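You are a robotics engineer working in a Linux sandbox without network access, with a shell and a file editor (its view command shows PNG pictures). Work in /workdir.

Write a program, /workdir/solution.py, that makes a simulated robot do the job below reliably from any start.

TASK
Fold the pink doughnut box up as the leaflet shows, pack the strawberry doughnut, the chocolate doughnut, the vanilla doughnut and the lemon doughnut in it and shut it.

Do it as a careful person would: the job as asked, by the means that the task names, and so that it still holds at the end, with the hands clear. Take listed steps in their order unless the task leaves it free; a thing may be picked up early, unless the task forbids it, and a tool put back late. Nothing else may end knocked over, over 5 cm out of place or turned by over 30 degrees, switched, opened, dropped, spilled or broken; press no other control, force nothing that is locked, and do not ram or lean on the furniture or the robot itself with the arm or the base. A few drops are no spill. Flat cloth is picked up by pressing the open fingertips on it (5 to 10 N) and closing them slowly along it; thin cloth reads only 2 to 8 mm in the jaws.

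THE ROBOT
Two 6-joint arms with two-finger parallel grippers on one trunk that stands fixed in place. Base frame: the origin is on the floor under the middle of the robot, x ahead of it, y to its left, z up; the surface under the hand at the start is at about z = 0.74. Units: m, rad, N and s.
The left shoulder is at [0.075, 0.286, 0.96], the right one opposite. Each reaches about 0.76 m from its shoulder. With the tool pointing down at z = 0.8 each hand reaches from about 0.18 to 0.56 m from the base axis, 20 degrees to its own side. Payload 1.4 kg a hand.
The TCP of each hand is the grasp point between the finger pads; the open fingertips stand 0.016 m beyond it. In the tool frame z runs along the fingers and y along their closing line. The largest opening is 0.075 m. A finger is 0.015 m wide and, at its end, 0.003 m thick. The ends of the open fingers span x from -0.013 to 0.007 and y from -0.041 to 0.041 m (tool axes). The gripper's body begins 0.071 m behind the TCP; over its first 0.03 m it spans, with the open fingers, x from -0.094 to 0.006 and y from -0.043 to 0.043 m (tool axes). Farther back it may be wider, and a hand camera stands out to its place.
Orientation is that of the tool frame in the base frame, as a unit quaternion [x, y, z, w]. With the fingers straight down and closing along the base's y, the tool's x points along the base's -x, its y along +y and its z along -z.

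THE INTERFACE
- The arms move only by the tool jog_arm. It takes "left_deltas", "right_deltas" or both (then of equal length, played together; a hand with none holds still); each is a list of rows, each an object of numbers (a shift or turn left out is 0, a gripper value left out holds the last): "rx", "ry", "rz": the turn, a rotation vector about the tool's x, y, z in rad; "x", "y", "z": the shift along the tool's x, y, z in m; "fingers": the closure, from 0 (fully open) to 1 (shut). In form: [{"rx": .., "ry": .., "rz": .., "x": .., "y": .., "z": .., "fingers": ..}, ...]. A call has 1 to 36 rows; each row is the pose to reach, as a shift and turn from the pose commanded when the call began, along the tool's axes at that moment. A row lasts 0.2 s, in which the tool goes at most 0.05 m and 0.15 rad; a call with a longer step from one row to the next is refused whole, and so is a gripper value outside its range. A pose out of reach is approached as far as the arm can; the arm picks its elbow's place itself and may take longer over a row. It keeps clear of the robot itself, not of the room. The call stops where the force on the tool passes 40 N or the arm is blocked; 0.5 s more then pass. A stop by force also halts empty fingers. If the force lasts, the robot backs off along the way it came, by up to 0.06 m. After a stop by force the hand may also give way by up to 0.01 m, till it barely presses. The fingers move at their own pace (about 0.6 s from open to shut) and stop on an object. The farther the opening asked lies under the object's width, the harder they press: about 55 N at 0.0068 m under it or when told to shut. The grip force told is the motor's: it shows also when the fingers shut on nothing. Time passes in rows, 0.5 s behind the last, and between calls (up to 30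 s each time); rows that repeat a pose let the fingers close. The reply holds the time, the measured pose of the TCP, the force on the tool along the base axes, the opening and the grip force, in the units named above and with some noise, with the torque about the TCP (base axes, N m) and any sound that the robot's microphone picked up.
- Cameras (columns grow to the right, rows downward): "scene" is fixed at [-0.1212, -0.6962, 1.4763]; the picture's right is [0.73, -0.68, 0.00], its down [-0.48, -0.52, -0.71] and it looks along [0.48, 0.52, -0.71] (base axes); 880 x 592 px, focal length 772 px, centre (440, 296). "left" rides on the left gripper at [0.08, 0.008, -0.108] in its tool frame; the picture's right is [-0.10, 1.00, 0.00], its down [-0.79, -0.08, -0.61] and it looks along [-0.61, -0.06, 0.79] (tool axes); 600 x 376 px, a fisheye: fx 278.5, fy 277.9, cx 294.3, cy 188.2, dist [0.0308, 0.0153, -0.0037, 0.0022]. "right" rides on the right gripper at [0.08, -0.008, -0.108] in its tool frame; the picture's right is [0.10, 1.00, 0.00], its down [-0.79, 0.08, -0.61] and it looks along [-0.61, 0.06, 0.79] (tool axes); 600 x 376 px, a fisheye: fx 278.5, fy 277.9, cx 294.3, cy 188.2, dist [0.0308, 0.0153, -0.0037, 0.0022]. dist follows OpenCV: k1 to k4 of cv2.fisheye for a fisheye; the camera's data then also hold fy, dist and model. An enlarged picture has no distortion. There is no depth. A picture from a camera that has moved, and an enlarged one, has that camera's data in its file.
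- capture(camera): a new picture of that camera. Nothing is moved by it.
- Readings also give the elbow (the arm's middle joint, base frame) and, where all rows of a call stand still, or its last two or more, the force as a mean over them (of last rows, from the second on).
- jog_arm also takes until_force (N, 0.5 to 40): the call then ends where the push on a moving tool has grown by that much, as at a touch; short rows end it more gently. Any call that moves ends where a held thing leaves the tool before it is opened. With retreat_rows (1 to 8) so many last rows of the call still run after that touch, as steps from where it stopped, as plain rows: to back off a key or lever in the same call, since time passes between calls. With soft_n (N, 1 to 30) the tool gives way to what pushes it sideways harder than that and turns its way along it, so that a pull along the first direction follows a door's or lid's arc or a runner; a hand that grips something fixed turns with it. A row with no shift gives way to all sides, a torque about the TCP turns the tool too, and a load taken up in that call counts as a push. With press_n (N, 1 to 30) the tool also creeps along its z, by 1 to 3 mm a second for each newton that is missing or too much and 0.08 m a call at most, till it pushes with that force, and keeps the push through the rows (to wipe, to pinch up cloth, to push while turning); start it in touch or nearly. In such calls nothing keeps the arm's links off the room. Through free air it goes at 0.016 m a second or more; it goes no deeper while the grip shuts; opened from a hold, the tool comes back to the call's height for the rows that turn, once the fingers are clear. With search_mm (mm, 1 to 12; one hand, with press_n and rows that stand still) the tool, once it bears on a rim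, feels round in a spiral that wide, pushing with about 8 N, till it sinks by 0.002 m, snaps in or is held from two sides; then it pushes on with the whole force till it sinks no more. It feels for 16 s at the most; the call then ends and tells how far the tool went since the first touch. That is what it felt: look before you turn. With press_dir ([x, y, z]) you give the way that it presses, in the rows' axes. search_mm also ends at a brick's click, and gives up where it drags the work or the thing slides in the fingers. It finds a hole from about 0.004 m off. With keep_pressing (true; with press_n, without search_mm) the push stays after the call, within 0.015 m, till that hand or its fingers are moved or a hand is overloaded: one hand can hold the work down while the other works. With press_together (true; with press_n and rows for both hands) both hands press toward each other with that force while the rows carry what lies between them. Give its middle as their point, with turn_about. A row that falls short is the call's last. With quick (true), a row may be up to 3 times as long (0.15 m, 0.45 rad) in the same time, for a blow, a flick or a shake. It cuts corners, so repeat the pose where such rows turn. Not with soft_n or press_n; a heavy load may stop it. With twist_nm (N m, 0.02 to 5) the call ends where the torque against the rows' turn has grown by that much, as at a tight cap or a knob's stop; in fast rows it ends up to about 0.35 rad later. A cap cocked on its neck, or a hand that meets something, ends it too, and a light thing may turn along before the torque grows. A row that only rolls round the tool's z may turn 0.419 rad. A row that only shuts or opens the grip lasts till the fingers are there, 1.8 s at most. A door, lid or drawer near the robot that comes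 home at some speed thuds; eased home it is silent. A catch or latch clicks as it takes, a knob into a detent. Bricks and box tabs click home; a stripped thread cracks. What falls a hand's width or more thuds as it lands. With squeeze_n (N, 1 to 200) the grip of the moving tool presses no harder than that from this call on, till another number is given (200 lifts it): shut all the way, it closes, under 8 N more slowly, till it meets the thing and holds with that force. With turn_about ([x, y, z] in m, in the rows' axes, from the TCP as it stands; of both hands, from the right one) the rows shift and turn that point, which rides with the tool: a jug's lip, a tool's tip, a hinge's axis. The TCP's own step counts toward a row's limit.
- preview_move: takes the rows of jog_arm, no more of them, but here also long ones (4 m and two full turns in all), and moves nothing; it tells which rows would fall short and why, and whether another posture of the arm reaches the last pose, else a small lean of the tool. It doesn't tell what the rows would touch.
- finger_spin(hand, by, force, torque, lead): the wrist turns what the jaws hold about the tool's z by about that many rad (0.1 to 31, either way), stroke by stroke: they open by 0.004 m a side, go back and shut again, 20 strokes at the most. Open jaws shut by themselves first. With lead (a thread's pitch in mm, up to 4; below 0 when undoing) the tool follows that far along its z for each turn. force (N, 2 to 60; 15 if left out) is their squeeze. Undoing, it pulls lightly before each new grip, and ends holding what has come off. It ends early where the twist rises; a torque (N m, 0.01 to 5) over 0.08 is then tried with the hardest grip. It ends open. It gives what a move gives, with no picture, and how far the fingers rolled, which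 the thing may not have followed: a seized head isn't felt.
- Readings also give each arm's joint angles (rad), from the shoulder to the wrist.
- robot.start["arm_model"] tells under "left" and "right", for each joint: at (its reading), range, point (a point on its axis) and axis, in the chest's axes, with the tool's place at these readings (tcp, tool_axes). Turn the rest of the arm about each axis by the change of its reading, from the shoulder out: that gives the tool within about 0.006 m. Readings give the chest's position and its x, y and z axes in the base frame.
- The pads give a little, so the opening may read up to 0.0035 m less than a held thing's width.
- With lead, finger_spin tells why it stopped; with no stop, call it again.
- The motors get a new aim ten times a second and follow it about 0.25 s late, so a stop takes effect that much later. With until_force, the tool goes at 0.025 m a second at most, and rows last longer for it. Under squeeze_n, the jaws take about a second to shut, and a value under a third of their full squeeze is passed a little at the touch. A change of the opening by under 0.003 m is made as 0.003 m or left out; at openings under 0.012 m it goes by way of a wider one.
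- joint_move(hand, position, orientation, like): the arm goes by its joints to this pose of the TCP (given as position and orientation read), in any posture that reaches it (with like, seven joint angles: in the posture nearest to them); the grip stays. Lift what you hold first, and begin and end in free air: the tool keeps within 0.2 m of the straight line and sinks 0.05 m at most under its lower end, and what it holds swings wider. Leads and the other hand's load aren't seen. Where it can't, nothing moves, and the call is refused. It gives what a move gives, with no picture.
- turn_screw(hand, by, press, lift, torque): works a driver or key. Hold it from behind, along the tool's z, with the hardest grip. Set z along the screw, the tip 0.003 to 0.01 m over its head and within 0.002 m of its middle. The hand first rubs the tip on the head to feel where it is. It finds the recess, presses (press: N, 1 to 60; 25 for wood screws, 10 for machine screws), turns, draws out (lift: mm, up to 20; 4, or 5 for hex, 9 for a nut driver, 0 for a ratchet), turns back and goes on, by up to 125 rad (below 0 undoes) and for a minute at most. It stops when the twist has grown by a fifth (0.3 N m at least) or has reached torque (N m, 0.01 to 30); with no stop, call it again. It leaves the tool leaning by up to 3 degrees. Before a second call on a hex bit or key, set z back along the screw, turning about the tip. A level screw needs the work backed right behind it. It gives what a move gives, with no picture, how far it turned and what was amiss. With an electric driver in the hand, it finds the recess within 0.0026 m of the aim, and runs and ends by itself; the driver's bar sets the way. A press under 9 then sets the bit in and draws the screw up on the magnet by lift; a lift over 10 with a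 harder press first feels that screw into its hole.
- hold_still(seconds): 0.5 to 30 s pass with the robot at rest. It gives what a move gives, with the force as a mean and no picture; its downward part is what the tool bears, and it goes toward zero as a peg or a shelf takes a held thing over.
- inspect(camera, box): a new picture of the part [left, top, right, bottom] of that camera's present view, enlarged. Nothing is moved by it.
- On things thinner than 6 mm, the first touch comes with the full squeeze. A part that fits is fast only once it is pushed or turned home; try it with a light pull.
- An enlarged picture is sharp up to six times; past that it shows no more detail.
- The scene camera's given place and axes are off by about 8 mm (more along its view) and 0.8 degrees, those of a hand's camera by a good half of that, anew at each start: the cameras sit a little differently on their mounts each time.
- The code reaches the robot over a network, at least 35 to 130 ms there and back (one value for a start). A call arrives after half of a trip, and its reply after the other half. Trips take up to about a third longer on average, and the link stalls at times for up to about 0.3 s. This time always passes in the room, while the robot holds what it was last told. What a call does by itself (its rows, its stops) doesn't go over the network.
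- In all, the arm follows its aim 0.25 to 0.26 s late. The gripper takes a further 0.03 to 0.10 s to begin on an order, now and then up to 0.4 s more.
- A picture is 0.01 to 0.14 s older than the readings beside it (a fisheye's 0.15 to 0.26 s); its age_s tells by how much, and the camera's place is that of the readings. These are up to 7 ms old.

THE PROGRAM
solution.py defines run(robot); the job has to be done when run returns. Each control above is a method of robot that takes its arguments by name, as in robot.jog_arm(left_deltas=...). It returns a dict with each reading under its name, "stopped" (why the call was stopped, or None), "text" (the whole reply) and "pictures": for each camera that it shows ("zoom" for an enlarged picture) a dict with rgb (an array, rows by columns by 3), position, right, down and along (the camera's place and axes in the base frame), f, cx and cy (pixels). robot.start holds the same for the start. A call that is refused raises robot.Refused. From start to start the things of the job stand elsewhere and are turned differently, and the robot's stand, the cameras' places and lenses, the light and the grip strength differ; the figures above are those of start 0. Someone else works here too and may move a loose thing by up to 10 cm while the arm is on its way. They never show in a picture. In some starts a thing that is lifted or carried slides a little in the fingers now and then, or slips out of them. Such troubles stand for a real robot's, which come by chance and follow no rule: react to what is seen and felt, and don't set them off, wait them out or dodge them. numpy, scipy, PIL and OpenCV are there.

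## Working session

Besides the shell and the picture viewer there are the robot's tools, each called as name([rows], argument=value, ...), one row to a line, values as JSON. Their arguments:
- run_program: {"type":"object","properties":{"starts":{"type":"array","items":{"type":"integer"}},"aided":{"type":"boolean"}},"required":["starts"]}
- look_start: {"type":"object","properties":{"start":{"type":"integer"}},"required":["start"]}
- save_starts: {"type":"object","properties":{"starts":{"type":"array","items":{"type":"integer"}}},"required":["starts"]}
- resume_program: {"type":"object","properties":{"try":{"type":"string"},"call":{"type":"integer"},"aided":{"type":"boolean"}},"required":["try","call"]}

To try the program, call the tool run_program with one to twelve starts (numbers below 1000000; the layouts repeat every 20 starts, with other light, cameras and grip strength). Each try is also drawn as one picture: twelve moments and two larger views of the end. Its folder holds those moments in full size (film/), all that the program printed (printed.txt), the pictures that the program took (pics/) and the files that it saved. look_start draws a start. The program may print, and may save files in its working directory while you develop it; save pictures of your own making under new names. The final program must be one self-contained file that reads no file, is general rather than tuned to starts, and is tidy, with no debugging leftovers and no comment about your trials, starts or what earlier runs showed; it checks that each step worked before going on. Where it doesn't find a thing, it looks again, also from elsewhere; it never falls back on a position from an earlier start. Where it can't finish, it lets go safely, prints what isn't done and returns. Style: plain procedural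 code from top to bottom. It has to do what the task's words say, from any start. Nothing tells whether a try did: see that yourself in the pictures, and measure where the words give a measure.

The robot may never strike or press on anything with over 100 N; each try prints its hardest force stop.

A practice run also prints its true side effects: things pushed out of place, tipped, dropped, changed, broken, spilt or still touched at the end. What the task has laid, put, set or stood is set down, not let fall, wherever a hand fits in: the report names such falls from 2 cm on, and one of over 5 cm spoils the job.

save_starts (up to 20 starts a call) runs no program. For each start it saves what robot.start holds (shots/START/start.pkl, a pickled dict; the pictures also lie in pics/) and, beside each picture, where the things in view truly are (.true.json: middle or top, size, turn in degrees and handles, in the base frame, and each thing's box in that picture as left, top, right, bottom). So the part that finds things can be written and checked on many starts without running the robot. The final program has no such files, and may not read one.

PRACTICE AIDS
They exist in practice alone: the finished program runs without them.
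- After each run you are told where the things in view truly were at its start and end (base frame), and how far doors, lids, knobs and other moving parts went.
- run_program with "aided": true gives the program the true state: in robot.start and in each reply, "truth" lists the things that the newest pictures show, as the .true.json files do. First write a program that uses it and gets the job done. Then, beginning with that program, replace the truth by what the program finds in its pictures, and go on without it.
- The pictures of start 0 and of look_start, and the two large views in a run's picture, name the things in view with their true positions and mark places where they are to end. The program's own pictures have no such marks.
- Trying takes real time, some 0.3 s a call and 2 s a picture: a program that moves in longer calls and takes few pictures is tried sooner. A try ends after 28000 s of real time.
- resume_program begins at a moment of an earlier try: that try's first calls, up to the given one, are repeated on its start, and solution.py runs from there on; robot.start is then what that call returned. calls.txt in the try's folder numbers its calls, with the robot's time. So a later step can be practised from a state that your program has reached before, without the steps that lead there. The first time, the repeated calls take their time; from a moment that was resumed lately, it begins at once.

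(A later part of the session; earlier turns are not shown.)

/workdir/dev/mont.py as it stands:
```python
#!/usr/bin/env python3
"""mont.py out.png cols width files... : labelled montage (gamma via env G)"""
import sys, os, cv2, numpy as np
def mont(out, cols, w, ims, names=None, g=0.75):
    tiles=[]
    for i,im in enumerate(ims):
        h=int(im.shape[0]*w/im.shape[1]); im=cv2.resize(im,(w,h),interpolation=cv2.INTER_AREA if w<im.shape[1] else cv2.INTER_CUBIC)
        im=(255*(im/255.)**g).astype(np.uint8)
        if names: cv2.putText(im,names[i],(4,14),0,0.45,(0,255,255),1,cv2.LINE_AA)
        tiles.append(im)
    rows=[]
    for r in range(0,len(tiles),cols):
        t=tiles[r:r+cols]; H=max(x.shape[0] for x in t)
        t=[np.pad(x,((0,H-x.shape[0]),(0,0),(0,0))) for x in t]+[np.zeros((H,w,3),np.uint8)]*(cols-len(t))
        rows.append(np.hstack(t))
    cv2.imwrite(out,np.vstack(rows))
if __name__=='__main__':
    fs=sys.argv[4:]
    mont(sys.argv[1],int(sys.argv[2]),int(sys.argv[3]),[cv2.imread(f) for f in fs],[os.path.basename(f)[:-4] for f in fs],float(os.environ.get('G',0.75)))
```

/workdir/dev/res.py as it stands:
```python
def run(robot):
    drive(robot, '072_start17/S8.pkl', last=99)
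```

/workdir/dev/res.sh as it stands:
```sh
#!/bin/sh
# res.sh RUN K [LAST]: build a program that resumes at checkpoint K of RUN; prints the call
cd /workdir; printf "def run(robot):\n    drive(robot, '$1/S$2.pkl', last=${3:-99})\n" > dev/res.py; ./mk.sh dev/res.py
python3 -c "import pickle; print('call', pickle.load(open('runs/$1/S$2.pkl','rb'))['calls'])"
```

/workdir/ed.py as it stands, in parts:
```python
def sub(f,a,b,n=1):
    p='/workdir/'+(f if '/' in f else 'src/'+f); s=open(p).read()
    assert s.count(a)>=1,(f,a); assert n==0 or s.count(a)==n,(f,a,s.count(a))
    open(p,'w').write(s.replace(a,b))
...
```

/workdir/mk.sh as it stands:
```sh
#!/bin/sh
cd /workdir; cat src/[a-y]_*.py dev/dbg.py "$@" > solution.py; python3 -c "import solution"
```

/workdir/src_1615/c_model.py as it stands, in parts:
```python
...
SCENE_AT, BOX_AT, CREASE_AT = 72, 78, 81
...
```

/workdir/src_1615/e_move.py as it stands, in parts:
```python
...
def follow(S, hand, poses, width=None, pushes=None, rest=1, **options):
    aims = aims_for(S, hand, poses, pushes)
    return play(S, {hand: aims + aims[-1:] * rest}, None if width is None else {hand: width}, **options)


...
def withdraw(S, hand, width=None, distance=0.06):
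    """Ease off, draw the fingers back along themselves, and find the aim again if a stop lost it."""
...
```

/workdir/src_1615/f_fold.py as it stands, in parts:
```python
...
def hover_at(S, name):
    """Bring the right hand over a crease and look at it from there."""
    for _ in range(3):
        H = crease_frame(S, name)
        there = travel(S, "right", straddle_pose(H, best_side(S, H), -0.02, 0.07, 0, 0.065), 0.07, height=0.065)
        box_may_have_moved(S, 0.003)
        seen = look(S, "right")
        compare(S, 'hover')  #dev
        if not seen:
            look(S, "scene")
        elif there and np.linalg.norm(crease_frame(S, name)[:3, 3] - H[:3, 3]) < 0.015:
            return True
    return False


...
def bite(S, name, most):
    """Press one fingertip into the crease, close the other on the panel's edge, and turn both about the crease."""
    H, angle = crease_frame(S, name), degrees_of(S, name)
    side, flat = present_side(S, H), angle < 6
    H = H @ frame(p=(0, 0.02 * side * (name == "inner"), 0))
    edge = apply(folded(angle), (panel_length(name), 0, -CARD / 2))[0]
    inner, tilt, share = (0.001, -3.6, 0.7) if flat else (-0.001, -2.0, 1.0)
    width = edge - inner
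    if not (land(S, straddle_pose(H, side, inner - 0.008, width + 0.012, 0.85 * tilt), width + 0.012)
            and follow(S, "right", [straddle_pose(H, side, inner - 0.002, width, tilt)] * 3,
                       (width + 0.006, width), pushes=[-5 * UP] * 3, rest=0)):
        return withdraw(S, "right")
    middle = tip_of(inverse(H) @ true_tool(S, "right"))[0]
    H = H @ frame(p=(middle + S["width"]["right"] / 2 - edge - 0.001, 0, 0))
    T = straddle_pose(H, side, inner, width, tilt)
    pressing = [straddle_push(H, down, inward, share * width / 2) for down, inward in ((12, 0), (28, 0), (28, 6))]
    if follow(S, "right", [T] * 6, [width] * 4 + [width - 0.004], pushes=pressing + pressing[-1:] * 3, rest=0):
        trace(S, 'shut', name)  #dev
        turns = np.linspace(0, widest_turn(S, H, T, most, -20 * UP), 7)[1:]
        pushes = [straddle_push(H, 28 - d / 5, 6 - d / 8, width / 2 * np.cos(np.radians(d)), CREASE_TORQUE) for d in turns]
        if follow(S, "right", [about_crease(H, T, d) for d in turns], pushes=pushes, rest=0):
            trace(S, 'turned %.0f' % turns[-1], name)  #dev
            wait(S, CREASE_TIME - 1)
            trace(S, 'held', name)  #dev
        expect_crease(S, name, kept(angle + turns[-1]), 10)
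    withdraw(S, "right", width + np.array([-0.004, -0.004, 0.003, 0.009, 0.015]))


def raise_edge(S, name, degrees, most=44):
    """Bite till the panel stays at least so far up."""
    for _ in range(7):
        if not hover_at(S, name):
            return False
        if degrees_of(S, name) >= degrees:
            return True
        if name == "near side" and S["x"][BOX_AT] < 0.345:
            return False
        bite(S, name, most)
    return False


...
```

```bash
cd /workdir && grep -rh "arm can\|m can:\|  can:" runs/*/printed.txt | sed 's/short by.*//; s/[0-9][0-9]*/N/g' | cut -c1-170 | sort | uniq -c | sort -rn | head -30; grep -n "raise_edge\|bite(" src/*.py; cat src/h_front.py
```

```text
     35 TEXT ["rightm can: row N (row N: the arm would meet the robot's body; 
     16 TEXT ["left  can: row N (row N: the arm would meet the robot's body; 
      8 TEXT ['right hand out of reach, approached as far as the arm can: row N (row N: the arm would meet the other arm; 
      7 TEXT ['rightm can: row N (row N: the arm would meet the other arm; 
      5 TEXT ["left hand out of reach, approached as far as the arm can: row N (row N: the arm would meet the robot's body; 
      3 TEXT ['left hand out of reach, approached as far as the arm can: row N (row N: the arm would meet the other arm; 
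      3 TEXT ['left  can: row N (row N: the arm would meet the other arm; 
      1 TEXT ['right hand out of reach, approached as far as the arm can: row N (row N: joint N at its end (N is at the shoulder); 
      1 TEXT ["right hand out of reach, approached as far as the arm can: row N (row N: the arm can't take that pose from this posture; 
src/f_fold.py:78:def bite(S, name, most):
src/f_fold.py:106:def raise_edge(S, name, degrees, most=44):
src/f_fold.py:115:        bite(S, name, most)
src/f_fold.py:188:        if not raise_edge(S, name, 33):
src/h_front.py:70:        if not ((degrees_of(S, "front") > 12 or raise_edge(S, "inner", 17, 36))


# ---------------------------------------------------------------- the front wall

# The left hand's way over the front wall: its inner fingertip's y and z and its opening in mm, and its lean in degrees.
SWEEP = np.array([(206, 4, 0, 40), (182, 4, 0, 40), (176, 13, 0, 40), (169, 30, 0, 40), (160, 46, 0, 40),
                  (148, 59, 0, 40), (133, 67, 10, 40), (117, 72, 22, 40), (101, 76, 35, 40), (85, 76, 47, 40),
                  (74, 72, 55, 40), (66, 65, 56, 40), (62, 55, 53, 32)], float)
# And on down, astride the wall, with the downward push in N.
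CATCH = np.array([(63, 43, 46, 24, 6), (65, 31, 39, 17, 9), (68, 21, 34, 12, 12), (75, 15, 26, 10, 12)], float)
DESCENT = np.array([(76, 8, 24, 0, 13), (78, 4, 22, 0, 15), (83, 4, 16, 0, 11), (86, 4, 12.5, 0, 8)], float)


def front_pose(S, y, z, width, lean):
    """The left hand across the front wall (in mm): it leans outward or, to leave room, toward the near side."""
    T = tool_pose((0.004, y / 1000, z / 1000), leaning(lean, (0, 1)), (-1, 0, 0), (0, 0, 0))
    corner = np.array([0.005, -np.sign(T[1, 1]) * width / 2000, TIP])
    return box_frame(S) @ T @ frame(turn((0, -1, 0), np.radians(30 * (1 - lean / 40)))) @ frame(p=-corner)


def halved(stations):
    """The stations after the first, with one more between each two."""
    steps = np.arange(0.5, len(stations) - 0.9, 0.5)
    return np.column_stack([np.interp(steps, range(len(stations)), column) for column in stations.T])


def push_down_astride(S, stations):
    for *station, down in stations:
        moved = follow(S, "left", [front_pose(S, *station)] * 2, station[2] / 1000, [-down * UP] * 2)
        ftrace(S, '%d %d' % tuple(station[:2]))  #dev
        if not moved or S["width"]["left"] > station[2] / 1000 + 0.008:
            return False
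    return True


def sweep_front(S):
    """Lift the front wall by its lip, curl its inner wall over the ears, and end astride both."""
    if not travel(S, "left", front_pose(S, 206, 35, 0, 40), 0.0):
        return False
    box_may_have_moved(S, 0.002)
    look(S, "left")
    compare(S, 'front')  #dev
    stations = halved(SWEEP)
    return (glide(S, "left", front_pose(S, *SWEEP[0]))
            and lead(S, "left", [front_pose(S, *station) for station in stations], stations[:, 2] / 1000,
                     lift=0, astray=0.022)
            and push_down_astride(S, CATCH))


def front_is_up(S):
    """Look whether the front wall stands in the left hand's jaws, or how else it lies."""
    picture, guesses = take(S, "right"), []
    box_may_have_moved(S, 0.004)
    for front, top, inner in ((2, 0, 20), (20, 5, 30), (45, 20, 50), (90.5, 30, 120)):
        for name, degrees, doubt in (("front", front, 1 if front > 90 else 12), ("top", top, 12), ("inner", inner, 8),
                                     ("near side", 84, 3), ("far side", 84, 3)):
            expect_crease(S, name, degrees, doubt)
        guesses.append((S["x"].copy(), S["P"].copy()))
    best_fit(S, "right", picture, guesses)
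    compare(S, 'up? front top inner')  #dev
    return degrees_of(S, "front") > 75


def raise_front(S):
    """Sweep the front wall up, while the right hand holds the floor down, till it is seen to stand."""
    def over_floor(x, z):
        return box_frame(S) @ tool_pose((x, -0.05, z), leaning(25, (0, -1)), (0, -1, 0))

    for _ in range(4):
        if not ((degrees_of(S, "front") > 12 or raise_edge(S, "inner", 17, 36))
                and hold_down(S, "right", over_floor(0, CARD), 0.07, 22)):
            return False
        swept = sweep_front(S)
        if not swept:
            withdraw(S, "left", OPEN, 0.08)
        withdraw(S, "right")
        travel(S, "right", over_floor(0.03, 0.08), 0.0, height=0.07)
        if swept and front_is_up(S):
            return True
        withdraw(S, "left", OPEN)
        park(S, "left", 0.14)
        front_is_up(S)
    return False


def draw_box(S, goal):
    """Slide the box by its front wall to this place and turn, and go down astride that wall."""
    start, poses = S["x"][BOX_AT:BOX_AT + 3].copy(), []
    height = 1000 * (tip_of(true_tool(S, "left"))[2] - TABLE)
    for share in np.r_[np.linspace(0, 1, 9), 1]:
        S["x"][BOX_AT:BOX_AT + 3] = start + share * (goal - start)
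        poses.append(front_pose(S, 78, height, 20, 10 * (1 - share)))
    S["push"]["left"] = -3 * UP
    lead(S, "left", poses, 0.02, most=8)
    ftrace(S, 'drawn')  #dev
    return push_down_astride(S, DESCENT) and tip_of(true_tool(S, "left"))[2] < TABLE + 0.015


def press_tabs(S):
    """Press on the front wall's top with the right hand, the left one setting the inner wall, till both tabs click."""
    def pose(y, z):
        return box_frame(S) @ tool_pose((0.062, y, z), leaning(24, (1, -1)), (-0.5, -1, 0), (-0.003, 0, TIP))

    S["clicks"] = 0
    expect_crease(S, "top", 50, 10)
    box_may_have_moved(S, 0.007)
    travel(S, "right", pose(0.03, 0.075), 0.0, height=0.07)
    for y in (0.093, 0.095, 0.091, 0.096, 0.093):
        glide(S, "right", pose(0.088, 0.075))
        box_may_have_moved(S, 0.002)
        if not look(S, "right"):
            continue
        compare(S, 'press')  #dev
        glide(S, "right", pose(y, 0.063))
        settle(S, "right", pose(y, 0.061))
        if follow(S, "right", [pose(y, 0.052)] * 8, pushes=-np.outer((3, 6, 10, 15, 20, 24, 27, 27), UP)):
            print(tip(S, 'right'), S['reply']['right_wrist_force'], end=' '); angles(S)  #dev
            for width in (0.006, 0.0125, 0.006, 0.016):
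                if S["clicks"] < 2:
                    play(S, {"left": [S["aim"]["left"]] * 4}, {"left": width})
                    angles(S, width)  #dev
            if S["clicks"] >= 2:
                play(S, {"left": [S["aim"]["left"]] * 20}, {"left": 0.02})
                angles(S, 'pressed on')  #dev
        withdraw(S, "right", distance=0.025)
        expect_crease(S, "top", 75, 8)
        expect_crease(S, "inner", 103, 8)
        if S["clicks"] >= 2:
            break
    travel(S, "right", pose(-0.05, 0.1), height=0.07)
    return S["clicks"] >= 2


def fold_front(S):
    """Raise the front wall, roll its top and inner wall in, and lock their tabs; the left hand stays on that wall."""
    goal = np.array([0.35, min(-0.12, S["tray"][:, 1].min() - 0.135), 0.0])
    if not (raise_front(S) and draw_box(S, goal) and press_tabs(S)):
        return False
    for name, degrees, doubt in (("front", 90.3, 0.2), ("top", 78, 2), ("inner", 102, 2),
                                 ("near side", 89, 0.5), ("far side", 89, 0.5)):
        expect_crease(S, name, degrees, doubt)
    return True
```

```bash
cd /workdir && cat > a.py <<'E'
from ed import *
sub('f_fold.py', '((12, 0), (28, 0), (28, 6))', '((12, 0), (24, 3), (28, 6))')
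sub('f_fold.py', '''    """Press one fingertip into the crease, close the other on the panel's edge, and turn both about the crease."""''',
'''    """Press one fingertip into the crease, close the other on the panel's edge, and turn both about the crease.
    Tells whether the arm could press there."""''')
sub('f_fold.py', '''        return withdraw(S, "right")
    middle''', '''        withdraw(S, "right")
        return False
    middle''')
sub('f_fold.py', '''    if follow(S, "right", [T] * 6, [width] * 4 + [width - 0.004], pushes=pressing + pressing[-1:] * 3, rest=0):
''', '''    pressed = follow(S, "right", [T] * 6, [width] * 4 + [width - 0.004], pushes=pressing + pressing[-1:] * 3, rest=0)
    if pressed:
''')
sub('f_fold.py', '''0.003, 0.009, 0.015]))
''', '''0.003, 0.009, 0.015]))
    return pressed
''')
sub('f_fold.py', '''    """Bite till the panel stays at least so far up."""''', '''    """Bite till the panel stays at least so far up; gives up on a near side that lies too close to the robot."""''')
sub('f_fold.py', '''        bite(S, name, most)
''', '''        if not bite(S, name, most) and name == "near side":
            return False
''')
sub('f_fold.py', '''    for _ in range(3):
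        x = S["x"][BOX_AT]
        plan = [("far side", (0.368, y, -0.08)), ("near side", (0.36, y, -0.02))]
        if x >= 0.355:''', '''    for attempt in range(4):
        x = S["x"][BOX_AT]
        plan = [("far side", (0.37 + 0.008 * attempt, y, -0.08)), ("near side", (0.362, y, -0.02))]
        if x >= 0.358 + 0.012 * attempt:''')
E
python3 a.py; ./mk.sh dev/full.py; cat src/g_ears.py src/i_lid.py
```

```text
# ---------------------------------------------------------------- holding the box down, and folding the ears

def leaning(degrees, toward):
    """The fingers' direction when the hand's top leans so far toward this level direction."""
    return -np.cos(np.radians(degrees)) * UP - np.sin(np.radians(degrees)) * unit(np.r_[toward[:2], 0.0])


def hold_down(S, hand, T, width, force):
    """Press the fingertips on the card, and leave them so."""
    return any(travel(S, hand, shifted(T, 0.02 * UP), width)
               and follow(S, hand, between(true_tool(S, hand), T, 4) + [T] * 2,
                          pushes=-np.outer((0, 0, 0, 0.3, 0.7, 1), most * UP))
               for most in (force, 0.85 * force, 0.7 * force))


def end_grip(S, name, side, degrees):
    """Jaws on an ear's faces from above; the hand's camera stands beyond its end (side 1) or its crease (-1)."""
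    F = crease_frame(S, name, degrees)
    down = -np.sign(F[2, 1])
    return F @ tool_pose((0.037 + 0.01 * side, -0.003 * down, 0), (0, down, 0), (side, 0, 0))


def roll_ear(S, name, side):
    """Take an ear from above, turn it far inward, let its crease set, and let go of it square to its side."""
    turns = np.linspace(degrees_of(S, name), 154, 21)
    T = end_grip(S, name, side, turns[0])
    if (glide(S, "right", T @ frame(p=(0, 0, -0.025)), rest=0) and glide(S, "right", T, rest=1)
            and follow(S, "right", [T] * 2, PINCH) and S["width"]["right"] > 0.0012):
        trace(S, 'gripped', name)  #dev
        if follow(S, "right", [end_grip(S, name, side, d) for d in turns]):
            trace(S, 'rolled', name)  #dev
            wait(S, CREASE_TIME)
            follow(S, "right", [end_grip(S, name, side, d) for d in np.linspace(turns[-1], 90, 9)], rest=0)
        expect_crease(S, name, 88, 8)
    follow(S, "right", [true_tool(S, "right")] * 2, 0.016, rest=0)
    withdraw(S, "right", distance=0.045)


def fold_ear(S, name):
    """Roll an ear till it is seen to stay in."""
    for _ in range(5):
        now = degrees_of(S, name)
        side = max((1, -1), key=lambda side: min(readings_for(S, "right", end_grip(S, name, side, d))[1]
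                                                 for d in np.linspace(now, 154, 12)))
        travel(S, "right", shifted(end_grip(S, name, side, now), 0.04 * UP), 0.024, height=0.075)
        box_may_have_moved(S, 0.002)
        expect_crease(S, name, now, 8)
        seen = look(S, "right", name)
        compare(S, name)  #dev
        if not seen:
            look(S, "scene", name)
        elif degrees_of(S, name) > 76:
            return True
        else:
            roll_ear(S, name, side)
    return False


def fold_ears(S):
    """Fold the four ears in, while the left hand holds the blank by its front end."""
    park(S, "right", 0.1)
    calibrate_arm(S, "left", S["x"][BOX_AT:BOX_AT + 2] + (0, 0.08))
    for side, first in (("far", -0.07), ("near", 0.04)):
        for x in first + np.arange(0, 0.05, 0.005):
            T = box_frame(S) @ tool_pose((x, 0.178, CARD), leaning(42, (0, 1)), (-1, 0, 0))
            if body_gap(S, "left", T) > 0.006:
                break
        if not (hold_down(S, "left", T, 0.0, 12) and fold_ear(S, side + " back ear") and fold_ear(S, side + " front ear")):
            return False
        travel(S, "right", shifted(end_grip(S, "near back ear", -1, 0), 0.04 * UP), 0.024, height=0.075)
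        withdraw(S, "left")
    return park(S, "left", 0.1)


# ---------------------------------------------------------------- the back wall, the lid's wings and its flap

# The right fingertips' y and z in mm: under the flap and up with the lid, down behind it, and up with the back wall.
LID_SWEEP = np.array([(-382, 2), (-348, 2), (-347, 25), (-343, 55), (-330, 95), (-305, 140), (-265, 178), (-215, 195),
                      (-195, 145), (-180, 85), (-165, 30), (-156, 6), (-144, 4)], float)
BACK_SWEEP = np.array([(-134, 4), (-130, 12), (-128, 22), (-123, 29), (-116, 33), (-107, 35), (-99, 35), (-94, 35)], float)
LID_LEAVE = np.array([(-94, 35), (-115, 32), (-160, 30), (-220, 50), (-285, 80)], float)
# Grips on a wing: the camera's side, the hand's slant, and the angle at which the inner finger meets the lid.
WING_GRIPS = ((1, 15, 125), (1, 20, 135), (1, 30, 148), (1, 42, 156), (-1, 0, 125), (-1, 12, 146), (-1, 20, 153),
              (-1, 28, 156))


def behind_box(S, y, z):
    """The shut right hand behind the box (in mm); far back it leans toward the near side as well, to spare its reach.
    Close to the box it turns its broad side up, as a ramp that keeps the lid's edge away from the wrist."""
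    aside, lean = np.interp(y, (-300, -200), (0.75, 0.15)), np.interp(z, (40, 150), (47, 30))
    roll = np.interp(y, (-300, -200), (0, 0.75))
    T = tool_pose((0, y / 1000, z / 1000), leaning(lean, (-aside, -1)), (-1, aside, 0))
    return box_frame(S) @ swing(tip_of(T), T[:3, 2], -roll) @ T


def grip_front(S):
    """Take the front wall, over which the left hand stands astride, as upright as that arm's reach allows."""
    B = box_frame(S)
    grips = [B @ tool_pose((-0.012, 0.093, 0.006 + lean / 8000), leaning(lean, (-1, 0)), (-1, 0, 0)) for lean in (0, 8, 16, 24)]
    T = next((T for T in grips if readings_for(S, "left", T)[0][2] > JOINT_LOW[2] + 0.35), grips[-1])
    for _ in range(3):
        poses = between(true_tool(S, "left"), shifted(T, 0.008 * UP), 8)
        follow(S, "left", poses, 0.026)
        settle(S, "left", poses[-1], 0.002, 2)
        if (follow(S, "left", between(poses[-1], T, 4) + [T] * 3, (0.026,) * 4 + (0.018, 0.012, 0.005),
                   pushes=-np.outer((0, 0, 0, 0, 1, 2, 3), UP)) and 0.006 < S["width"]["left"] < 0.014):
            S["held"] = (B, T)
            box_may_have_moved(S, 0.004)
            print('grip', S['width']['left'], S['reply']['left_gripper_force'], tip(S, 'left')); angles(S)  #dev
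            return True
        withdraw(S, "left", 0.026, 0.02)
    return False


def tip_box(S, degrees, down):
    """With the left hand on the front wall, tip the box's rear up by these angles; below zero it is pressed down."""
    B, T = S["held"]
    poses = [swing(apply(B, (0, 0.098, 0)), B[:3, 0], -np.radians(d)) @ T for d in degrees]
    return follow(S, "left", poses, pushes=[-down * UP] * len(poses), rest=2)


def shift_box(S, goal):
    """Slide the box, held by its front wall, to this place and turn."""
    motion, before = on_table(*goal) @ inverse(box_frame(S)), true_tool(S, "left")
    S["held"] = [motion @ F for F in S["held"]]
    poses = sliding(before, S["held"][1])
    follow(S, "left", poses, pushes=[-UP] * len(poses), rest=4)
    tip_box(S, (-1, -2), 10)
    note_box_moved(S, true_tool(S, "left") @ inverse(before))


def about_lid_crease(S, radius, directions):
    """Points (y, z) of the box at this distance from the lid's crease, in directions that rise from the back."""
    crease = apply(panel_frames(crease_angles(S))["back"], PANELS["lid"]["point"])[1:]
    return crease + radius * np.c_[-np.cos(np.radians(directions)), np.sin(np.radians(directions))]


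def lid_direction(S):
    return degrees_of(S, "back") + degrees_of(S, "lid")


def raise_back(S):
    """Get the right hand under the lid and the back wall, tipping the box if that lies flat, and push the wall up."""
    way, tilts = LID_SWEEP, np.array([0, 0, 2, 4, 6, 8]) * (degrees_of(S, "back") < 12)
    if lid_direction(S) > 25:
        under = lid_direction(S) - 12
        way = 1000 * np.r_[about_lid_crease(S, 0.225, [under]),
                           about_lid_crease(S, 0.16, np.linspace(under, max(under, 70), 4))]
        way = np.r_[way, LID_SWEEP[-4:]]
    if not travel(S, "right", behind_box(S, way[0, 0], max(way[0, 1], 35)), 0.0, height=lid_top(S) + 0.04):
        return False
    box_may_have_moved(S, 0.003)
    fit_box(S, "right", take(S, "right"), 8)
    compare(S, 'behind')  #dev
    tip_box(S, tilts, 12)
    angles(S, 'tipped', ('front', 'back', 'lid', 'flap'))  #dev
    glide(S, "right", behind_box(S, *way[0]), rest=0)
    follow(S, "right", [behind_box(S, *station) for station in halved(way)], rest=0)
    angles(S, 'under', ('front', 'back', 'lid', 'flap')); print(tip(S, 'right'))  #dev
    lead(S, "right", [behind_box(S, *station) for station in BACK_SWEEP[:3]], 0.0, most=6)
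    tip_box(S, np.r_[tilts[-2:0:-1], -3], 20)
    angles(S, 'level', ('front', 'back', 'lid', 'flap')); print(tip(S, 'right'))  #dev
    lead(S, "right", [behind_box(S, *station) for station in BACK_SWEEP[[3, 4, 5, 6, 7, 7]]], 0.0, most=11)
    wait(S, CREASE_TIME)
    angles(S, 'up', ('front', 'back', 'lid', 'flap')); print(tip(S, 'right'), S['push']['right']); snap(S, (0, -0.15, 0.03), 0.22)  #dev
    follow(S, "right", [behind_box(S, *station) for station in halved(LID_LEAVE)])
    tip_box(S, [-2], 10)
    angles(S, 'rest', ('front', 'back', 'lid', 'flap'))  #dev
    expect_crease(S, "back", 42, 8)
    expect_crease(S, "lid", 32, 8)
    return True


def lid_top(S):
    """How high over the table the fingertips pass clear of the lid and its flap."""
    F = panel_frames(crease_angles(S))
    return max(apply(F[name], (0, y, 0))[2] for name, y in (("lid", -0.327), ("flap", -0.366))) + 0.025


def view_lid(S, *panels):
    """Look at the raised lid from above the box."""
    for name, doubt in (("back", 8), ("lid", 8), ("flap", 4)):
        expect_crease(S, name, degrees_of(S, name), doubt)
    aside = 0.06 * ("far wing" in panels) - 0.04 * ("near wing" in panels)
    for x, y in ((-0.05, -0.08), (-0.08, -0.12), (-0.02, -0.06)):
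        T = box_frame(S) @ tool_pose((x + aside, y, lid_top(S)), -UP, (-1, 0, 0))
        travel(S, "right", T, 0.04, height=lid_top(S))
        box_may_have_moved(S, 0.003)
        seen = look(S, "right", "lid", *panels)
        compare(S, 'lid back ' + ' '.join(panels))  #dev
        if seen:
            return True
    return False


def supposing(S, place=None, lean=0.0):
    """The estimate with the box at another place, or the lid leaning more; where that lies flat, the back wall gives."""
    other = {**S, "x": S["x"].copy()}
    if place is not None:
        other["x"][BOX_AT:BOX_AT + 3] = place
    lid = degrees_of(S, "lid") + lean
    other["x"][CREASE_AT + CREASES.index("lid")] = np.radians(max(lid, 0.0))
    other["x"][CREASE_AT + CREASES.index("back")] += np.radians(min(lid, 0.0))
    return other


def lid_grip(S, name, side, slant, degrees):
    """Jaws on the faces of a wing or of the flap, from above; side is as for an ear, slant leans the hand's top."""
    F, a = crease_frame(S, name, degrees), np.radians(slant)
    if name == "flap":
        return F @ tool_pose((0.013, 0.01, 0), (-np.cos(a), np.sin(a), 0), (0, -1, 0), (-0.003, 0, TIP))
    up = 1 if name == "near wing" else -1
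    return F @ tool_pose((0.03, up * 0.058, 0), (-np.sin(a), -up * np.cos(a), 0), (side, 0, 0), (-0.003, 0, TIP))


def roll_poses(S, name, side, slant, lean, turns):
    """The grips along a roll, in whose first part the lid's lean changes by so much."""
    shares = np.minimum(1.5 * (turns - turns[0]) / (turns[-1] - turns[0]), 1)
    return [lid_grip(supposing(S, lean=share * lean), name, side, slant, d) for share, d in zip(shares, turns)]


def plan_roll(S, name):
    """The way to turn a wing or the flap farthest: the box's place, the grip, the lid's lean and the angles."""
    now, (x, y, yaw), plans = degrees_of(S, name), S["x"][BOX_AT:BOX_AT + 3], []
    places = [(x, y, yaw), (0.345, y, 0.0), (0.345, y, -0.17), (0.33, y, -0.3)]
    if name != "far wing":
        places += [(0.37, y, 0.17), (0.37, y, -0.17)]
    grips, leans = WING_GRIPS, (0, 15, -15, -30)
    if name == "flap":
        grips, leans = ((1, 15, 142), (1, 22, 128)), (-degrees_of(S, "lid") - 9,)
    for (moves, place), (side, slant, most), lean in product(enumerate(places), grips, leans):
        there = supposing(S, place)
        left = box_frame(there) @ inverse(box_frame(S)) @ true_tool(S, "left")

        def fit(T):
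            return at_ease(S, "right", T) and arms_apart(left, T)

        starts = [d for d in now + np.arange(0, 31, 6) if fit(lid_grip(there, name, side, slant, d))]
        if starts and starts[0] + 20 < most:
            turns = np.linspace(starts[0], most, 16)
            fits = [fit(T) for T in roll_poses(there, name, side, slant, lean, turns)]
            count = (fits + [False]).index(False)
            last = turns[count - 1]
            worth = last if name == "flap" or last > 148 else 0.8 * min(last, 108) + 0.2 * last
            worth -= 0.3 * (starts[0] - now) + 4 * bool(moves) + 10 * abs(place[2]) + 2 * bool(lean)
            plans.append((worth, place, (name, side, slant, lean, turns), count))
    return max(plans, key=lambda plan: plan[0])[1:] if plans else None


def roll_lid_part(S, name):
    """Take a wing or the flap by its faces, turn it far inward, let its crease set, and let go."""
    plan = plan_roll(S, name)
    if plan is None:
        return False
    place, roll, count = plan
    side, slant, _, turns = roll[1:]
    print(name, np.round(place, 3).tolist(), roll[1:4], turns[0], turns[count - 1])  #dev
    if np.abs(place - S["x"][BOX_AT:BOX_AT + 3]).max() > 0.002:
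        shift_box(S, place)
        view_lid(S)
    now = degrees_of(S, name)
    width = 0.04 + 0.0004 * (turns[0] - now)

    def open_grip(depth):
        T = lid_grip(S, name, side, slant, turns[0])
        middle = tip_of(lid_grip(S, name, side, slant, (now + turns[0]) / 2))
        return shifted(T, middle - tip_of(T) + depth * T[:3, 2])

    if not travel(S, "right", open_grip(-0.055), width, height=lid_top(S)):
        return False
    box_may_have_moved(S, 0.002)
    fit_box(S, "right", take(S, "right"), 8)
    compare(S, name + ' lid')  #dev
    poses = roll_poses(S, *roll)[:count]
    if (glide(S, "right", open_grip(-0.035), rest=0) and glide(S, "right", open_grip(0), rest=1)
            and follow(S, "right", between(open_grip(0), poses[0], 4), np.linspace(width, PINCH, 5)[1:], rest=2)
            and S["width"]["right"] > 0.0012):
        trace(S, 'gripped', name)  #dev
        rest = kept(turns[count - 1] - 4)
        if follow(S, "right", poses):
            wait(S, CREASE_TIME)
            S["rolled"] = turns[count - 1]
            trace(S, 'rolled', name); take(S, 'right')  #dev
            follow(S, "right", poses[min(np.searchsorted(turns, rest), count - 1):][::-1], rest=0)
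        expect_crease(S, name, max(now, rest), 8)
    T = true_tool(S, "right")
    follow(S, "right", [T] * 2 + [T @ frame(p=(0, 0, -d)) for d in (0.01, 0.025, 0.045, 0.06)], (0.015, 0.036), rest=0)
    return True


def fold_back(S):
    return grip_front(S) and stand_back(S)


def stand_back(S):
    """Push the back wall up till it is seen to stay well up."""
    for _ in range(3):
        if raise_back(S) and view_lid(S, "back") and degrees_of(S, "back") > 30:
            return True
    return False


def fold_lid_parts(S):
    """Fold both wings square to the lid and the flap nearly so, while the left hand holds the front wall."""
    for name, degrees in (("far wing", 84), ("near wing", 84), ("flap", 70)):
        S["rolled"] = 0
        for _ in range(5):
            if not roll_lid_part(S, name):
                return False
            if view_lid(S, name) and degrees_of(S, name) >= (min(degrees, 72) if S["rolled"] >= 148 else degrees):
                break
        else:
            return False
    return True


def ready_for_packing(S):
    """Set the box square, bring its back wall up again, and let go of it."""
    shift_box(S, (0.355, S["x"][BOX_AT + 1], 0.0))
    view_lid(S)
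    if degrees_of(S, "back") < 34 and not stand_back(S):
        return False
    withdraw(S, "left", np.array([0.012, 0.02, 0.024, 0.024, 0.024]), 0.08)
    return True
```

```bash
cd /workdir && dev/res.sh 076_start115 8
```

```text
call 660
```

resume_program(try="076_start115", call=660, aided=true)

```text
start 115: the program ran to its end; ended at 1177 s after 160 calls; force stops 0; side effects: none; picture: runs/077_start115/film.png
truly, at the start (base frame, m): pink doughnut box middle [0.303, -0.067, 0.741], turned 160.0 degrees; strawberry doughnut middle [0.249, 0.295, 0.755], turned 175.0 degrees; pink doughnut box inside top [0.302, -0.069, 0.743], turned 160.0 degrees; chocolate doughnut middle [0.24, 0.21, 0.755], turned -115.0 degrees; vanilla doughnut middle [0.334, 0.287, 0.754], turned -45.0 degrees; lemon doughnut middle [0.326, 0.202, 0.755], turned 25.0 degrees; doughnut tray middle [0.287, 0.248, 0.745], turned -95.0 degrees; pink doughnut box right side middle [0.194, -0.028, 0.741], turned to 0.0 degrees (shut 90.0, open 0.0); pink doughnut box front wall middle [0.344, 0.047, 0.741], turned to -0.0 degrees (shut 90.0, open 0.0); pink doughnut box right front ear middle [0.235, 0.087, 0.741], turned to -0.0 degrees (shut 90.0, open 0.0); pink doughnut box wall top middle [0.353, 0.072, 0.741], turned to 0.0 degrees (shut 90.0, open 0.0); pink doughnut box back wall middle [0.262, -0.181, 0.741], turned to 0.0 degrees (shut 90.0, open 0.0); pink doughnut box inner wall middle [0.362, 0.098, 0.741], turned to 0.0 degrees (shut 90.0, open 0.0); pink doughnut box left side middle [0.412, -0.106, 0.741], turned to 0.0 degrees (shut 90.0, open 0.0); pink doughnut box right back ear middle [0.154, -0.141, 0.741], turned to 0.0 degrees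 (shut 90.0, open 0.0); pink doughnut box left front ear middle [0.453, 0.009, 0.741], turned to -0.0 degrees (shut 90.0, open 0.0)
truly, at the end (base frame, m): pink doughnut box middle [0.352, -0.058, 0.741], turned 177.0 degrees; pink doughnut box inside top [0.352, -0.059, 0.743], turned 177.0 degrees; doughnut tray middle [0.288, 0.248, 0.745], turned -96.0 degrees; pink doughnut box wall top middle [0.357, 0.036, 0.79], turned to 78.7 degrees (shut 90.0, open 0.0); pink doughnut box front wall middle [0.357, 0.039, 0.766], turned to 89.5 degrees (shut 90.0, open 0.0); pink doughnut box right front ear middle [0.295, 0.039, 0.765], turned to 89.6 degrees (shut 90.0, open 0.0); pink doughnut box inner wall middle [0.356, 0.032, 0.767], turned to 100.3 degrees (shut 90.0, open 0.0); pink doughnut box lid flap middle [0.356, 0.028, 0.763], turned to 85.5 degrees (shut 90.0, open 0.0); pink doughnut box lid middle [0.352, -0.064, 0.786], turned to 94.3 degrees (shut 90.0, open 0.0); pink doughnut box right side middle [0.261, -0.053, 0.766], turned to 91.0 degrees (shut 90.0, open 0.0); pink doughnut box right lid wing middle [0.265, -0.058, 0.767], turned to 89.1 degrees (shut 90.0, open 0.0); pink doughnut box back wall middle [0.347, -0.155, 0.766], turned to 87.7 degrees (shut 90.0, open 0.0); pink doughnut box left side middle [0.444, -0.062, 0.766], turned to 89.5 degrees (shut 90.0, open 0.0); pink doughnut box left lid wing middle [0.439, -0.066, 0.767], turned to 87.8 degrees (shut 90.0, open 0.0); doughnut box leaflet middle [0.602, -0.012, 0.873], turned -79.0 degrees
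truly, parts that move: pink doughnut box right side turns from 90 (shut) to 0 (open) degrees: 0 at the start, 0 to 136.3 on the way, 91 at the end; pink doughnut box front wall turns from 90 (shut) to 0 (open) degrees: -0 at the start, -0.7 to 90.9 on the way, 89.5 at the end; pink doughnut box right front ear turns from 90 (shut) to 0 (open) degrees: -0 at the start, -2.6 to 154.1 on the way, 89.6 at the end; pink doughnut box wall top turns from 90 (shut) to 0 (open) degrees: 0 at the start, -0.4 to 84.3 on the way, 78.7 at the end; pink doughnut box back wall turns from 90 (shut) to 0 (open) degrees: 0 at the start, -0.8 to 90.6 on the way, 87.7 at the end; pink doughnut box inner wall turns from 90 (shut) to 0 (open) degrees: 0 at the start, 0 to 123.2 on the way, 100.3 at the end; pink doughnut box left side turns from 90 (shut) to 0 (open) degrees: 0 at the start, 0 to 142.6 on the way, 89.5 at the end; pink doughnut box right back ear turns from 90 (shut) to 0 (open) degrees: 0 at the start, -2.7 to 153.6 on the way, 89.4 at the end
0.351, -0.07], -1.0)
1057 lid back back near lid 0.91 97/108 103/114 flap 61/50 lid 53/54 far wing 90/88 [352.4 -65.4] -1.2 ([0.351, -0.07], -1.0)
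1084 lid flap back near lid 0.84 36/47 back 85/83 lid 56/58 near back ear 90/124 flap 60/50 [357.8 -51.3] -1.1 ([0.353, -0.056], -1.0)
1092 lid flap back near 0.90 61/70 back 87/87 flap 60/50 lid 73/72 far wing 90/87 [354.4 -47.2] -2.0 ([0.351, -0.05], -1.0)
1094 lid flap back near 0.87 63/71 flap 60/50 back 88/87 lid 75/75 far wing 90/87 [353.3 -45.1] -1.8 ([0.35, -0.048], -1.0)
1103 tucked [85.8, 78.3, 91.3, 89.1, 87.2] [-3.3 -7.9] 0 head pan, tilt: [0.3, 1.148]
[  1.3 -50.9  64.9] [  -6.6 -103.    32.2] [ 0.6  1.7 -2.3] [ 2.  72.  74.1] [ 0.7 -4.  -2.5]
1105 lowered [87.4, 80.0, 90.8, 89.1, 87.3] [-3.3 -8.9] 0 head pan, tilt: [0.3, 1.148]
[  1.1 -49.   61.3] [-1.9 76.3 55.2]
1110 in False [90.6, 76.7, 93.6, 89.1, 87.3] [-2.3 -5.9] 0 head pan, tilt: [0.3, 1.148]
[  2.  -42.3  62. ] [  0.1 112.9  62.9]
1115 lid flap back near lid 0.94 89/94 back 86/86 flap 60/88 lid 82/81 far wing 90/87 [355. -47.] -2.1 ([0.351, -0.051], -2.0)
1123 lid flap back near 0.93 82/89 back 88/86 flap 60/88 lid 81/81 far wing 90/87 [355.2 -46.7] -2.2 ([0.351, -0.051], -2.0)
1125 lid flap back near 0.95 83/89 back 87/86 flap 60/88 lid 81/81 far wing 90/87 [355.3 -46.6] -2.1 ([0.351, -0.051], -2.0)
1134 tucked [86.1, 80.4, 95.9, 89.1, 87.3] [-4.3 -9.4] 0 head pan, tilt: [0.3, 1.148]
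[ -2.5 -51.   64.3] [ -10.9 -103.6   32.5] [-0.3 -0.1 -0. ] [ 0.2 70.7 65.3] [ 0.9 -3.3 -1.1]
1136 lowered [87.4, 93.4, 86.4, 89.1, 87.7] [ -3.3 -11.4] 0 head pan, tilt: [0.3, 1.148]
[ -0.9 -51.4  49.7] [ 0.9 68.2 59.8]
1140 in True [90.3, 91.7, 88.6, 89.1, 87.8] [ -3.3 -11.4] 0 head pan, tilt: [0.3, 1.148]
[  0.  -46.9  48.3] [ -2.8 109.6  64.9]
1148 down [90.5, 91.5, 88.8, 89.1, 87.8] [ -3.3 -11.4] 0 head pan, tilt: [0.3, 1.148]
1155 shut? lid flap back near 0.95 83/89 back 86/88 lid 96/94 flap 60/86 [357.5 -56. ] -3.3 ([0.352, -0.058], -3.0)
1162 home [87.7, 94.3, 85.5, 89.1, 87.8] [-5.5 -2. ] 0 head pan, tilt: [0.3, 1.148]
[-3.6 58.9 44.8]
1165 shut? lid flap back near 0.95 83/89 back 89/88 lid 92/94 flap 62/86 [353.2 -54.1] -2.9 ([0.352, -0.058], -3.0)
1165 STEP 8 True [91.0, 89.5, '?', '?', '?', '?', 89.5, 78.7, 100.3, 87.7, 94.3, 89.1, 87.8, 85.5] [-1.2 -3.9] 0 head pan, tilt: [0.3, 1.148]
1177 END [91.0, 89.5, '?', '?', '?', '?', 89.5, 78.7, 100.3, 87.7, 94.3, 89.1, 87.8, 85.5] [-1.2 -3.9] 0 head pan, tilt: [0.3, 1.148]
ALERTS []
8:ok@814/1168s/cpu28
```

```bash
cd /workdir; sed 's/head pan.*//' runs/077_start115/printed.txt | head -24 | cut -c1-170; P=runs/077_start115/pics; Z=$(ls $P/*zoom.png | head -3); L=$(for z in $Z; do n=$(basename $z _zoom.png); printf "$P/%03d_left.png " $((10#$n-1)); done); python3 dev/mont.py m.png 3 600 $L $Z
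```

```text
988 lid back back near 0.93 188/191 219/234 lid 34/35 [356.4 -90.3] 0.5 ([0.356, -0.097], 1.0)
1009 lid flap back near lid 0.93 71/78 back 85/82 lid 58/60 far back ear 90/100 flap 71/73 [357.1 -77.5] -0.1 ([0.355, -0.083], 0.0)
1018 lid flap back near 0.94 65/71 back 89/90 flap 71/73 lid 67/66 [356.3 -71.1] -0.4 ([0.353, -0.074], 0.0)
1020 lid flap back near 0.90 62/71 flap 71/73 back 89/90 lid 69/67 [354.4 -63.6] -1.1 ([0.35, -0.066], -1.0)
1029 tucked [85.6, 76.9, 86.8, '?', 87.6] [-3.4 -8.4] 0 
[  1.7 -55.3  65. ] [  -5.5 -107.6   32.4] [ 0.9  1.8 -3.8] [ 1.  68.2 89.7] [ 0.7 -2.6 -1.5]
1031 lowered [86.4, 82.5, 71.9, 89.9, '?'] [-3.4 -9.4] 0 
[  2.1 -50.1  60.3] [ 0.4 74.8 70.8]
1036 in True [90.6, 85.8, 43.2, 89.9, '?'] [-3.4 -9.4] 0 
[  2.1 -44.7  53.5] [ -0.6 113.8  63.3]
1043 down [90.6, 87.0, 28.2, 89.9, '?'] [-3.4 -8.4] 0 
1050 shut? lid flap back near 0.90 62/71 lid 51/58 far wing 90/88 back 64/62 flap 69/50 [354.1 -66.8] -1.0 ([0.351, -0.07], -1.0)
1057 lid back back near lid 0.91 97/108 103/114 flap 61/50 lid 53/54 far wing 90/88 [352.4 -65.4] -1.2 ([0.351, -0.07], -1.0)
1084 lid flap back near lid 0.84 36/47 back 85/83 lid 56/58 near back ear 90/124 flap 60/50 [357.8 -51.3] -1.1 ([0.353, -0.056], -1.0)
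1092 lid flap back near 0.90 61/70 back 87/87 flap 60/50 lid 73/72 far wing 90/87 [354.4 -47.2] -2.0 ([0.351, -0.05], -1.0)
1094 lid flap back near 0.87 63/71 flap 60/50 back 88/87 lid 75/75 far wing 90/87 [353.3 -45.1] -1.8 ([0.35, -0.048], -1.0)
1103 tucked [85.8, 78.3, 91.3, 89.1, 87.2] [-3.3 -7.9] 0 
[  1.3 -50.9  64.9] [  -6.6 -103.    32.2] [ 0.6  1.7 -2.3] [ 2.  72.  74.1] [ 0.7 -4.  -2.5]
1105 lowered [87.4, 80.0, 90.8, 89.1, 87.3] [-3.3 -8.9] 0 
[  1.1 -49.   61.3] [-1.9 76.3 55.2]
1110 in False [90.6, 76.7, 93.6, 89.1, 87.3] [-2.3 -5.9] 0 
[  2.  -42.3  62. ] [  0.1 112.9  62.9]
1115 lid flap back near lid 0.94 89/94 back 86/86 flap 60/88 lid 82/81 far wing 90/87 [355. -47.] -2.1 ([0.351, -0.051], -2.0)
1123 lid flap back near 0.93 82/89 back 88/86 flap 60/88 lid 81/81 far wing 90/87 [355.2 -46.7] -2.2 ([0.351, -0.051], -2.0)
```

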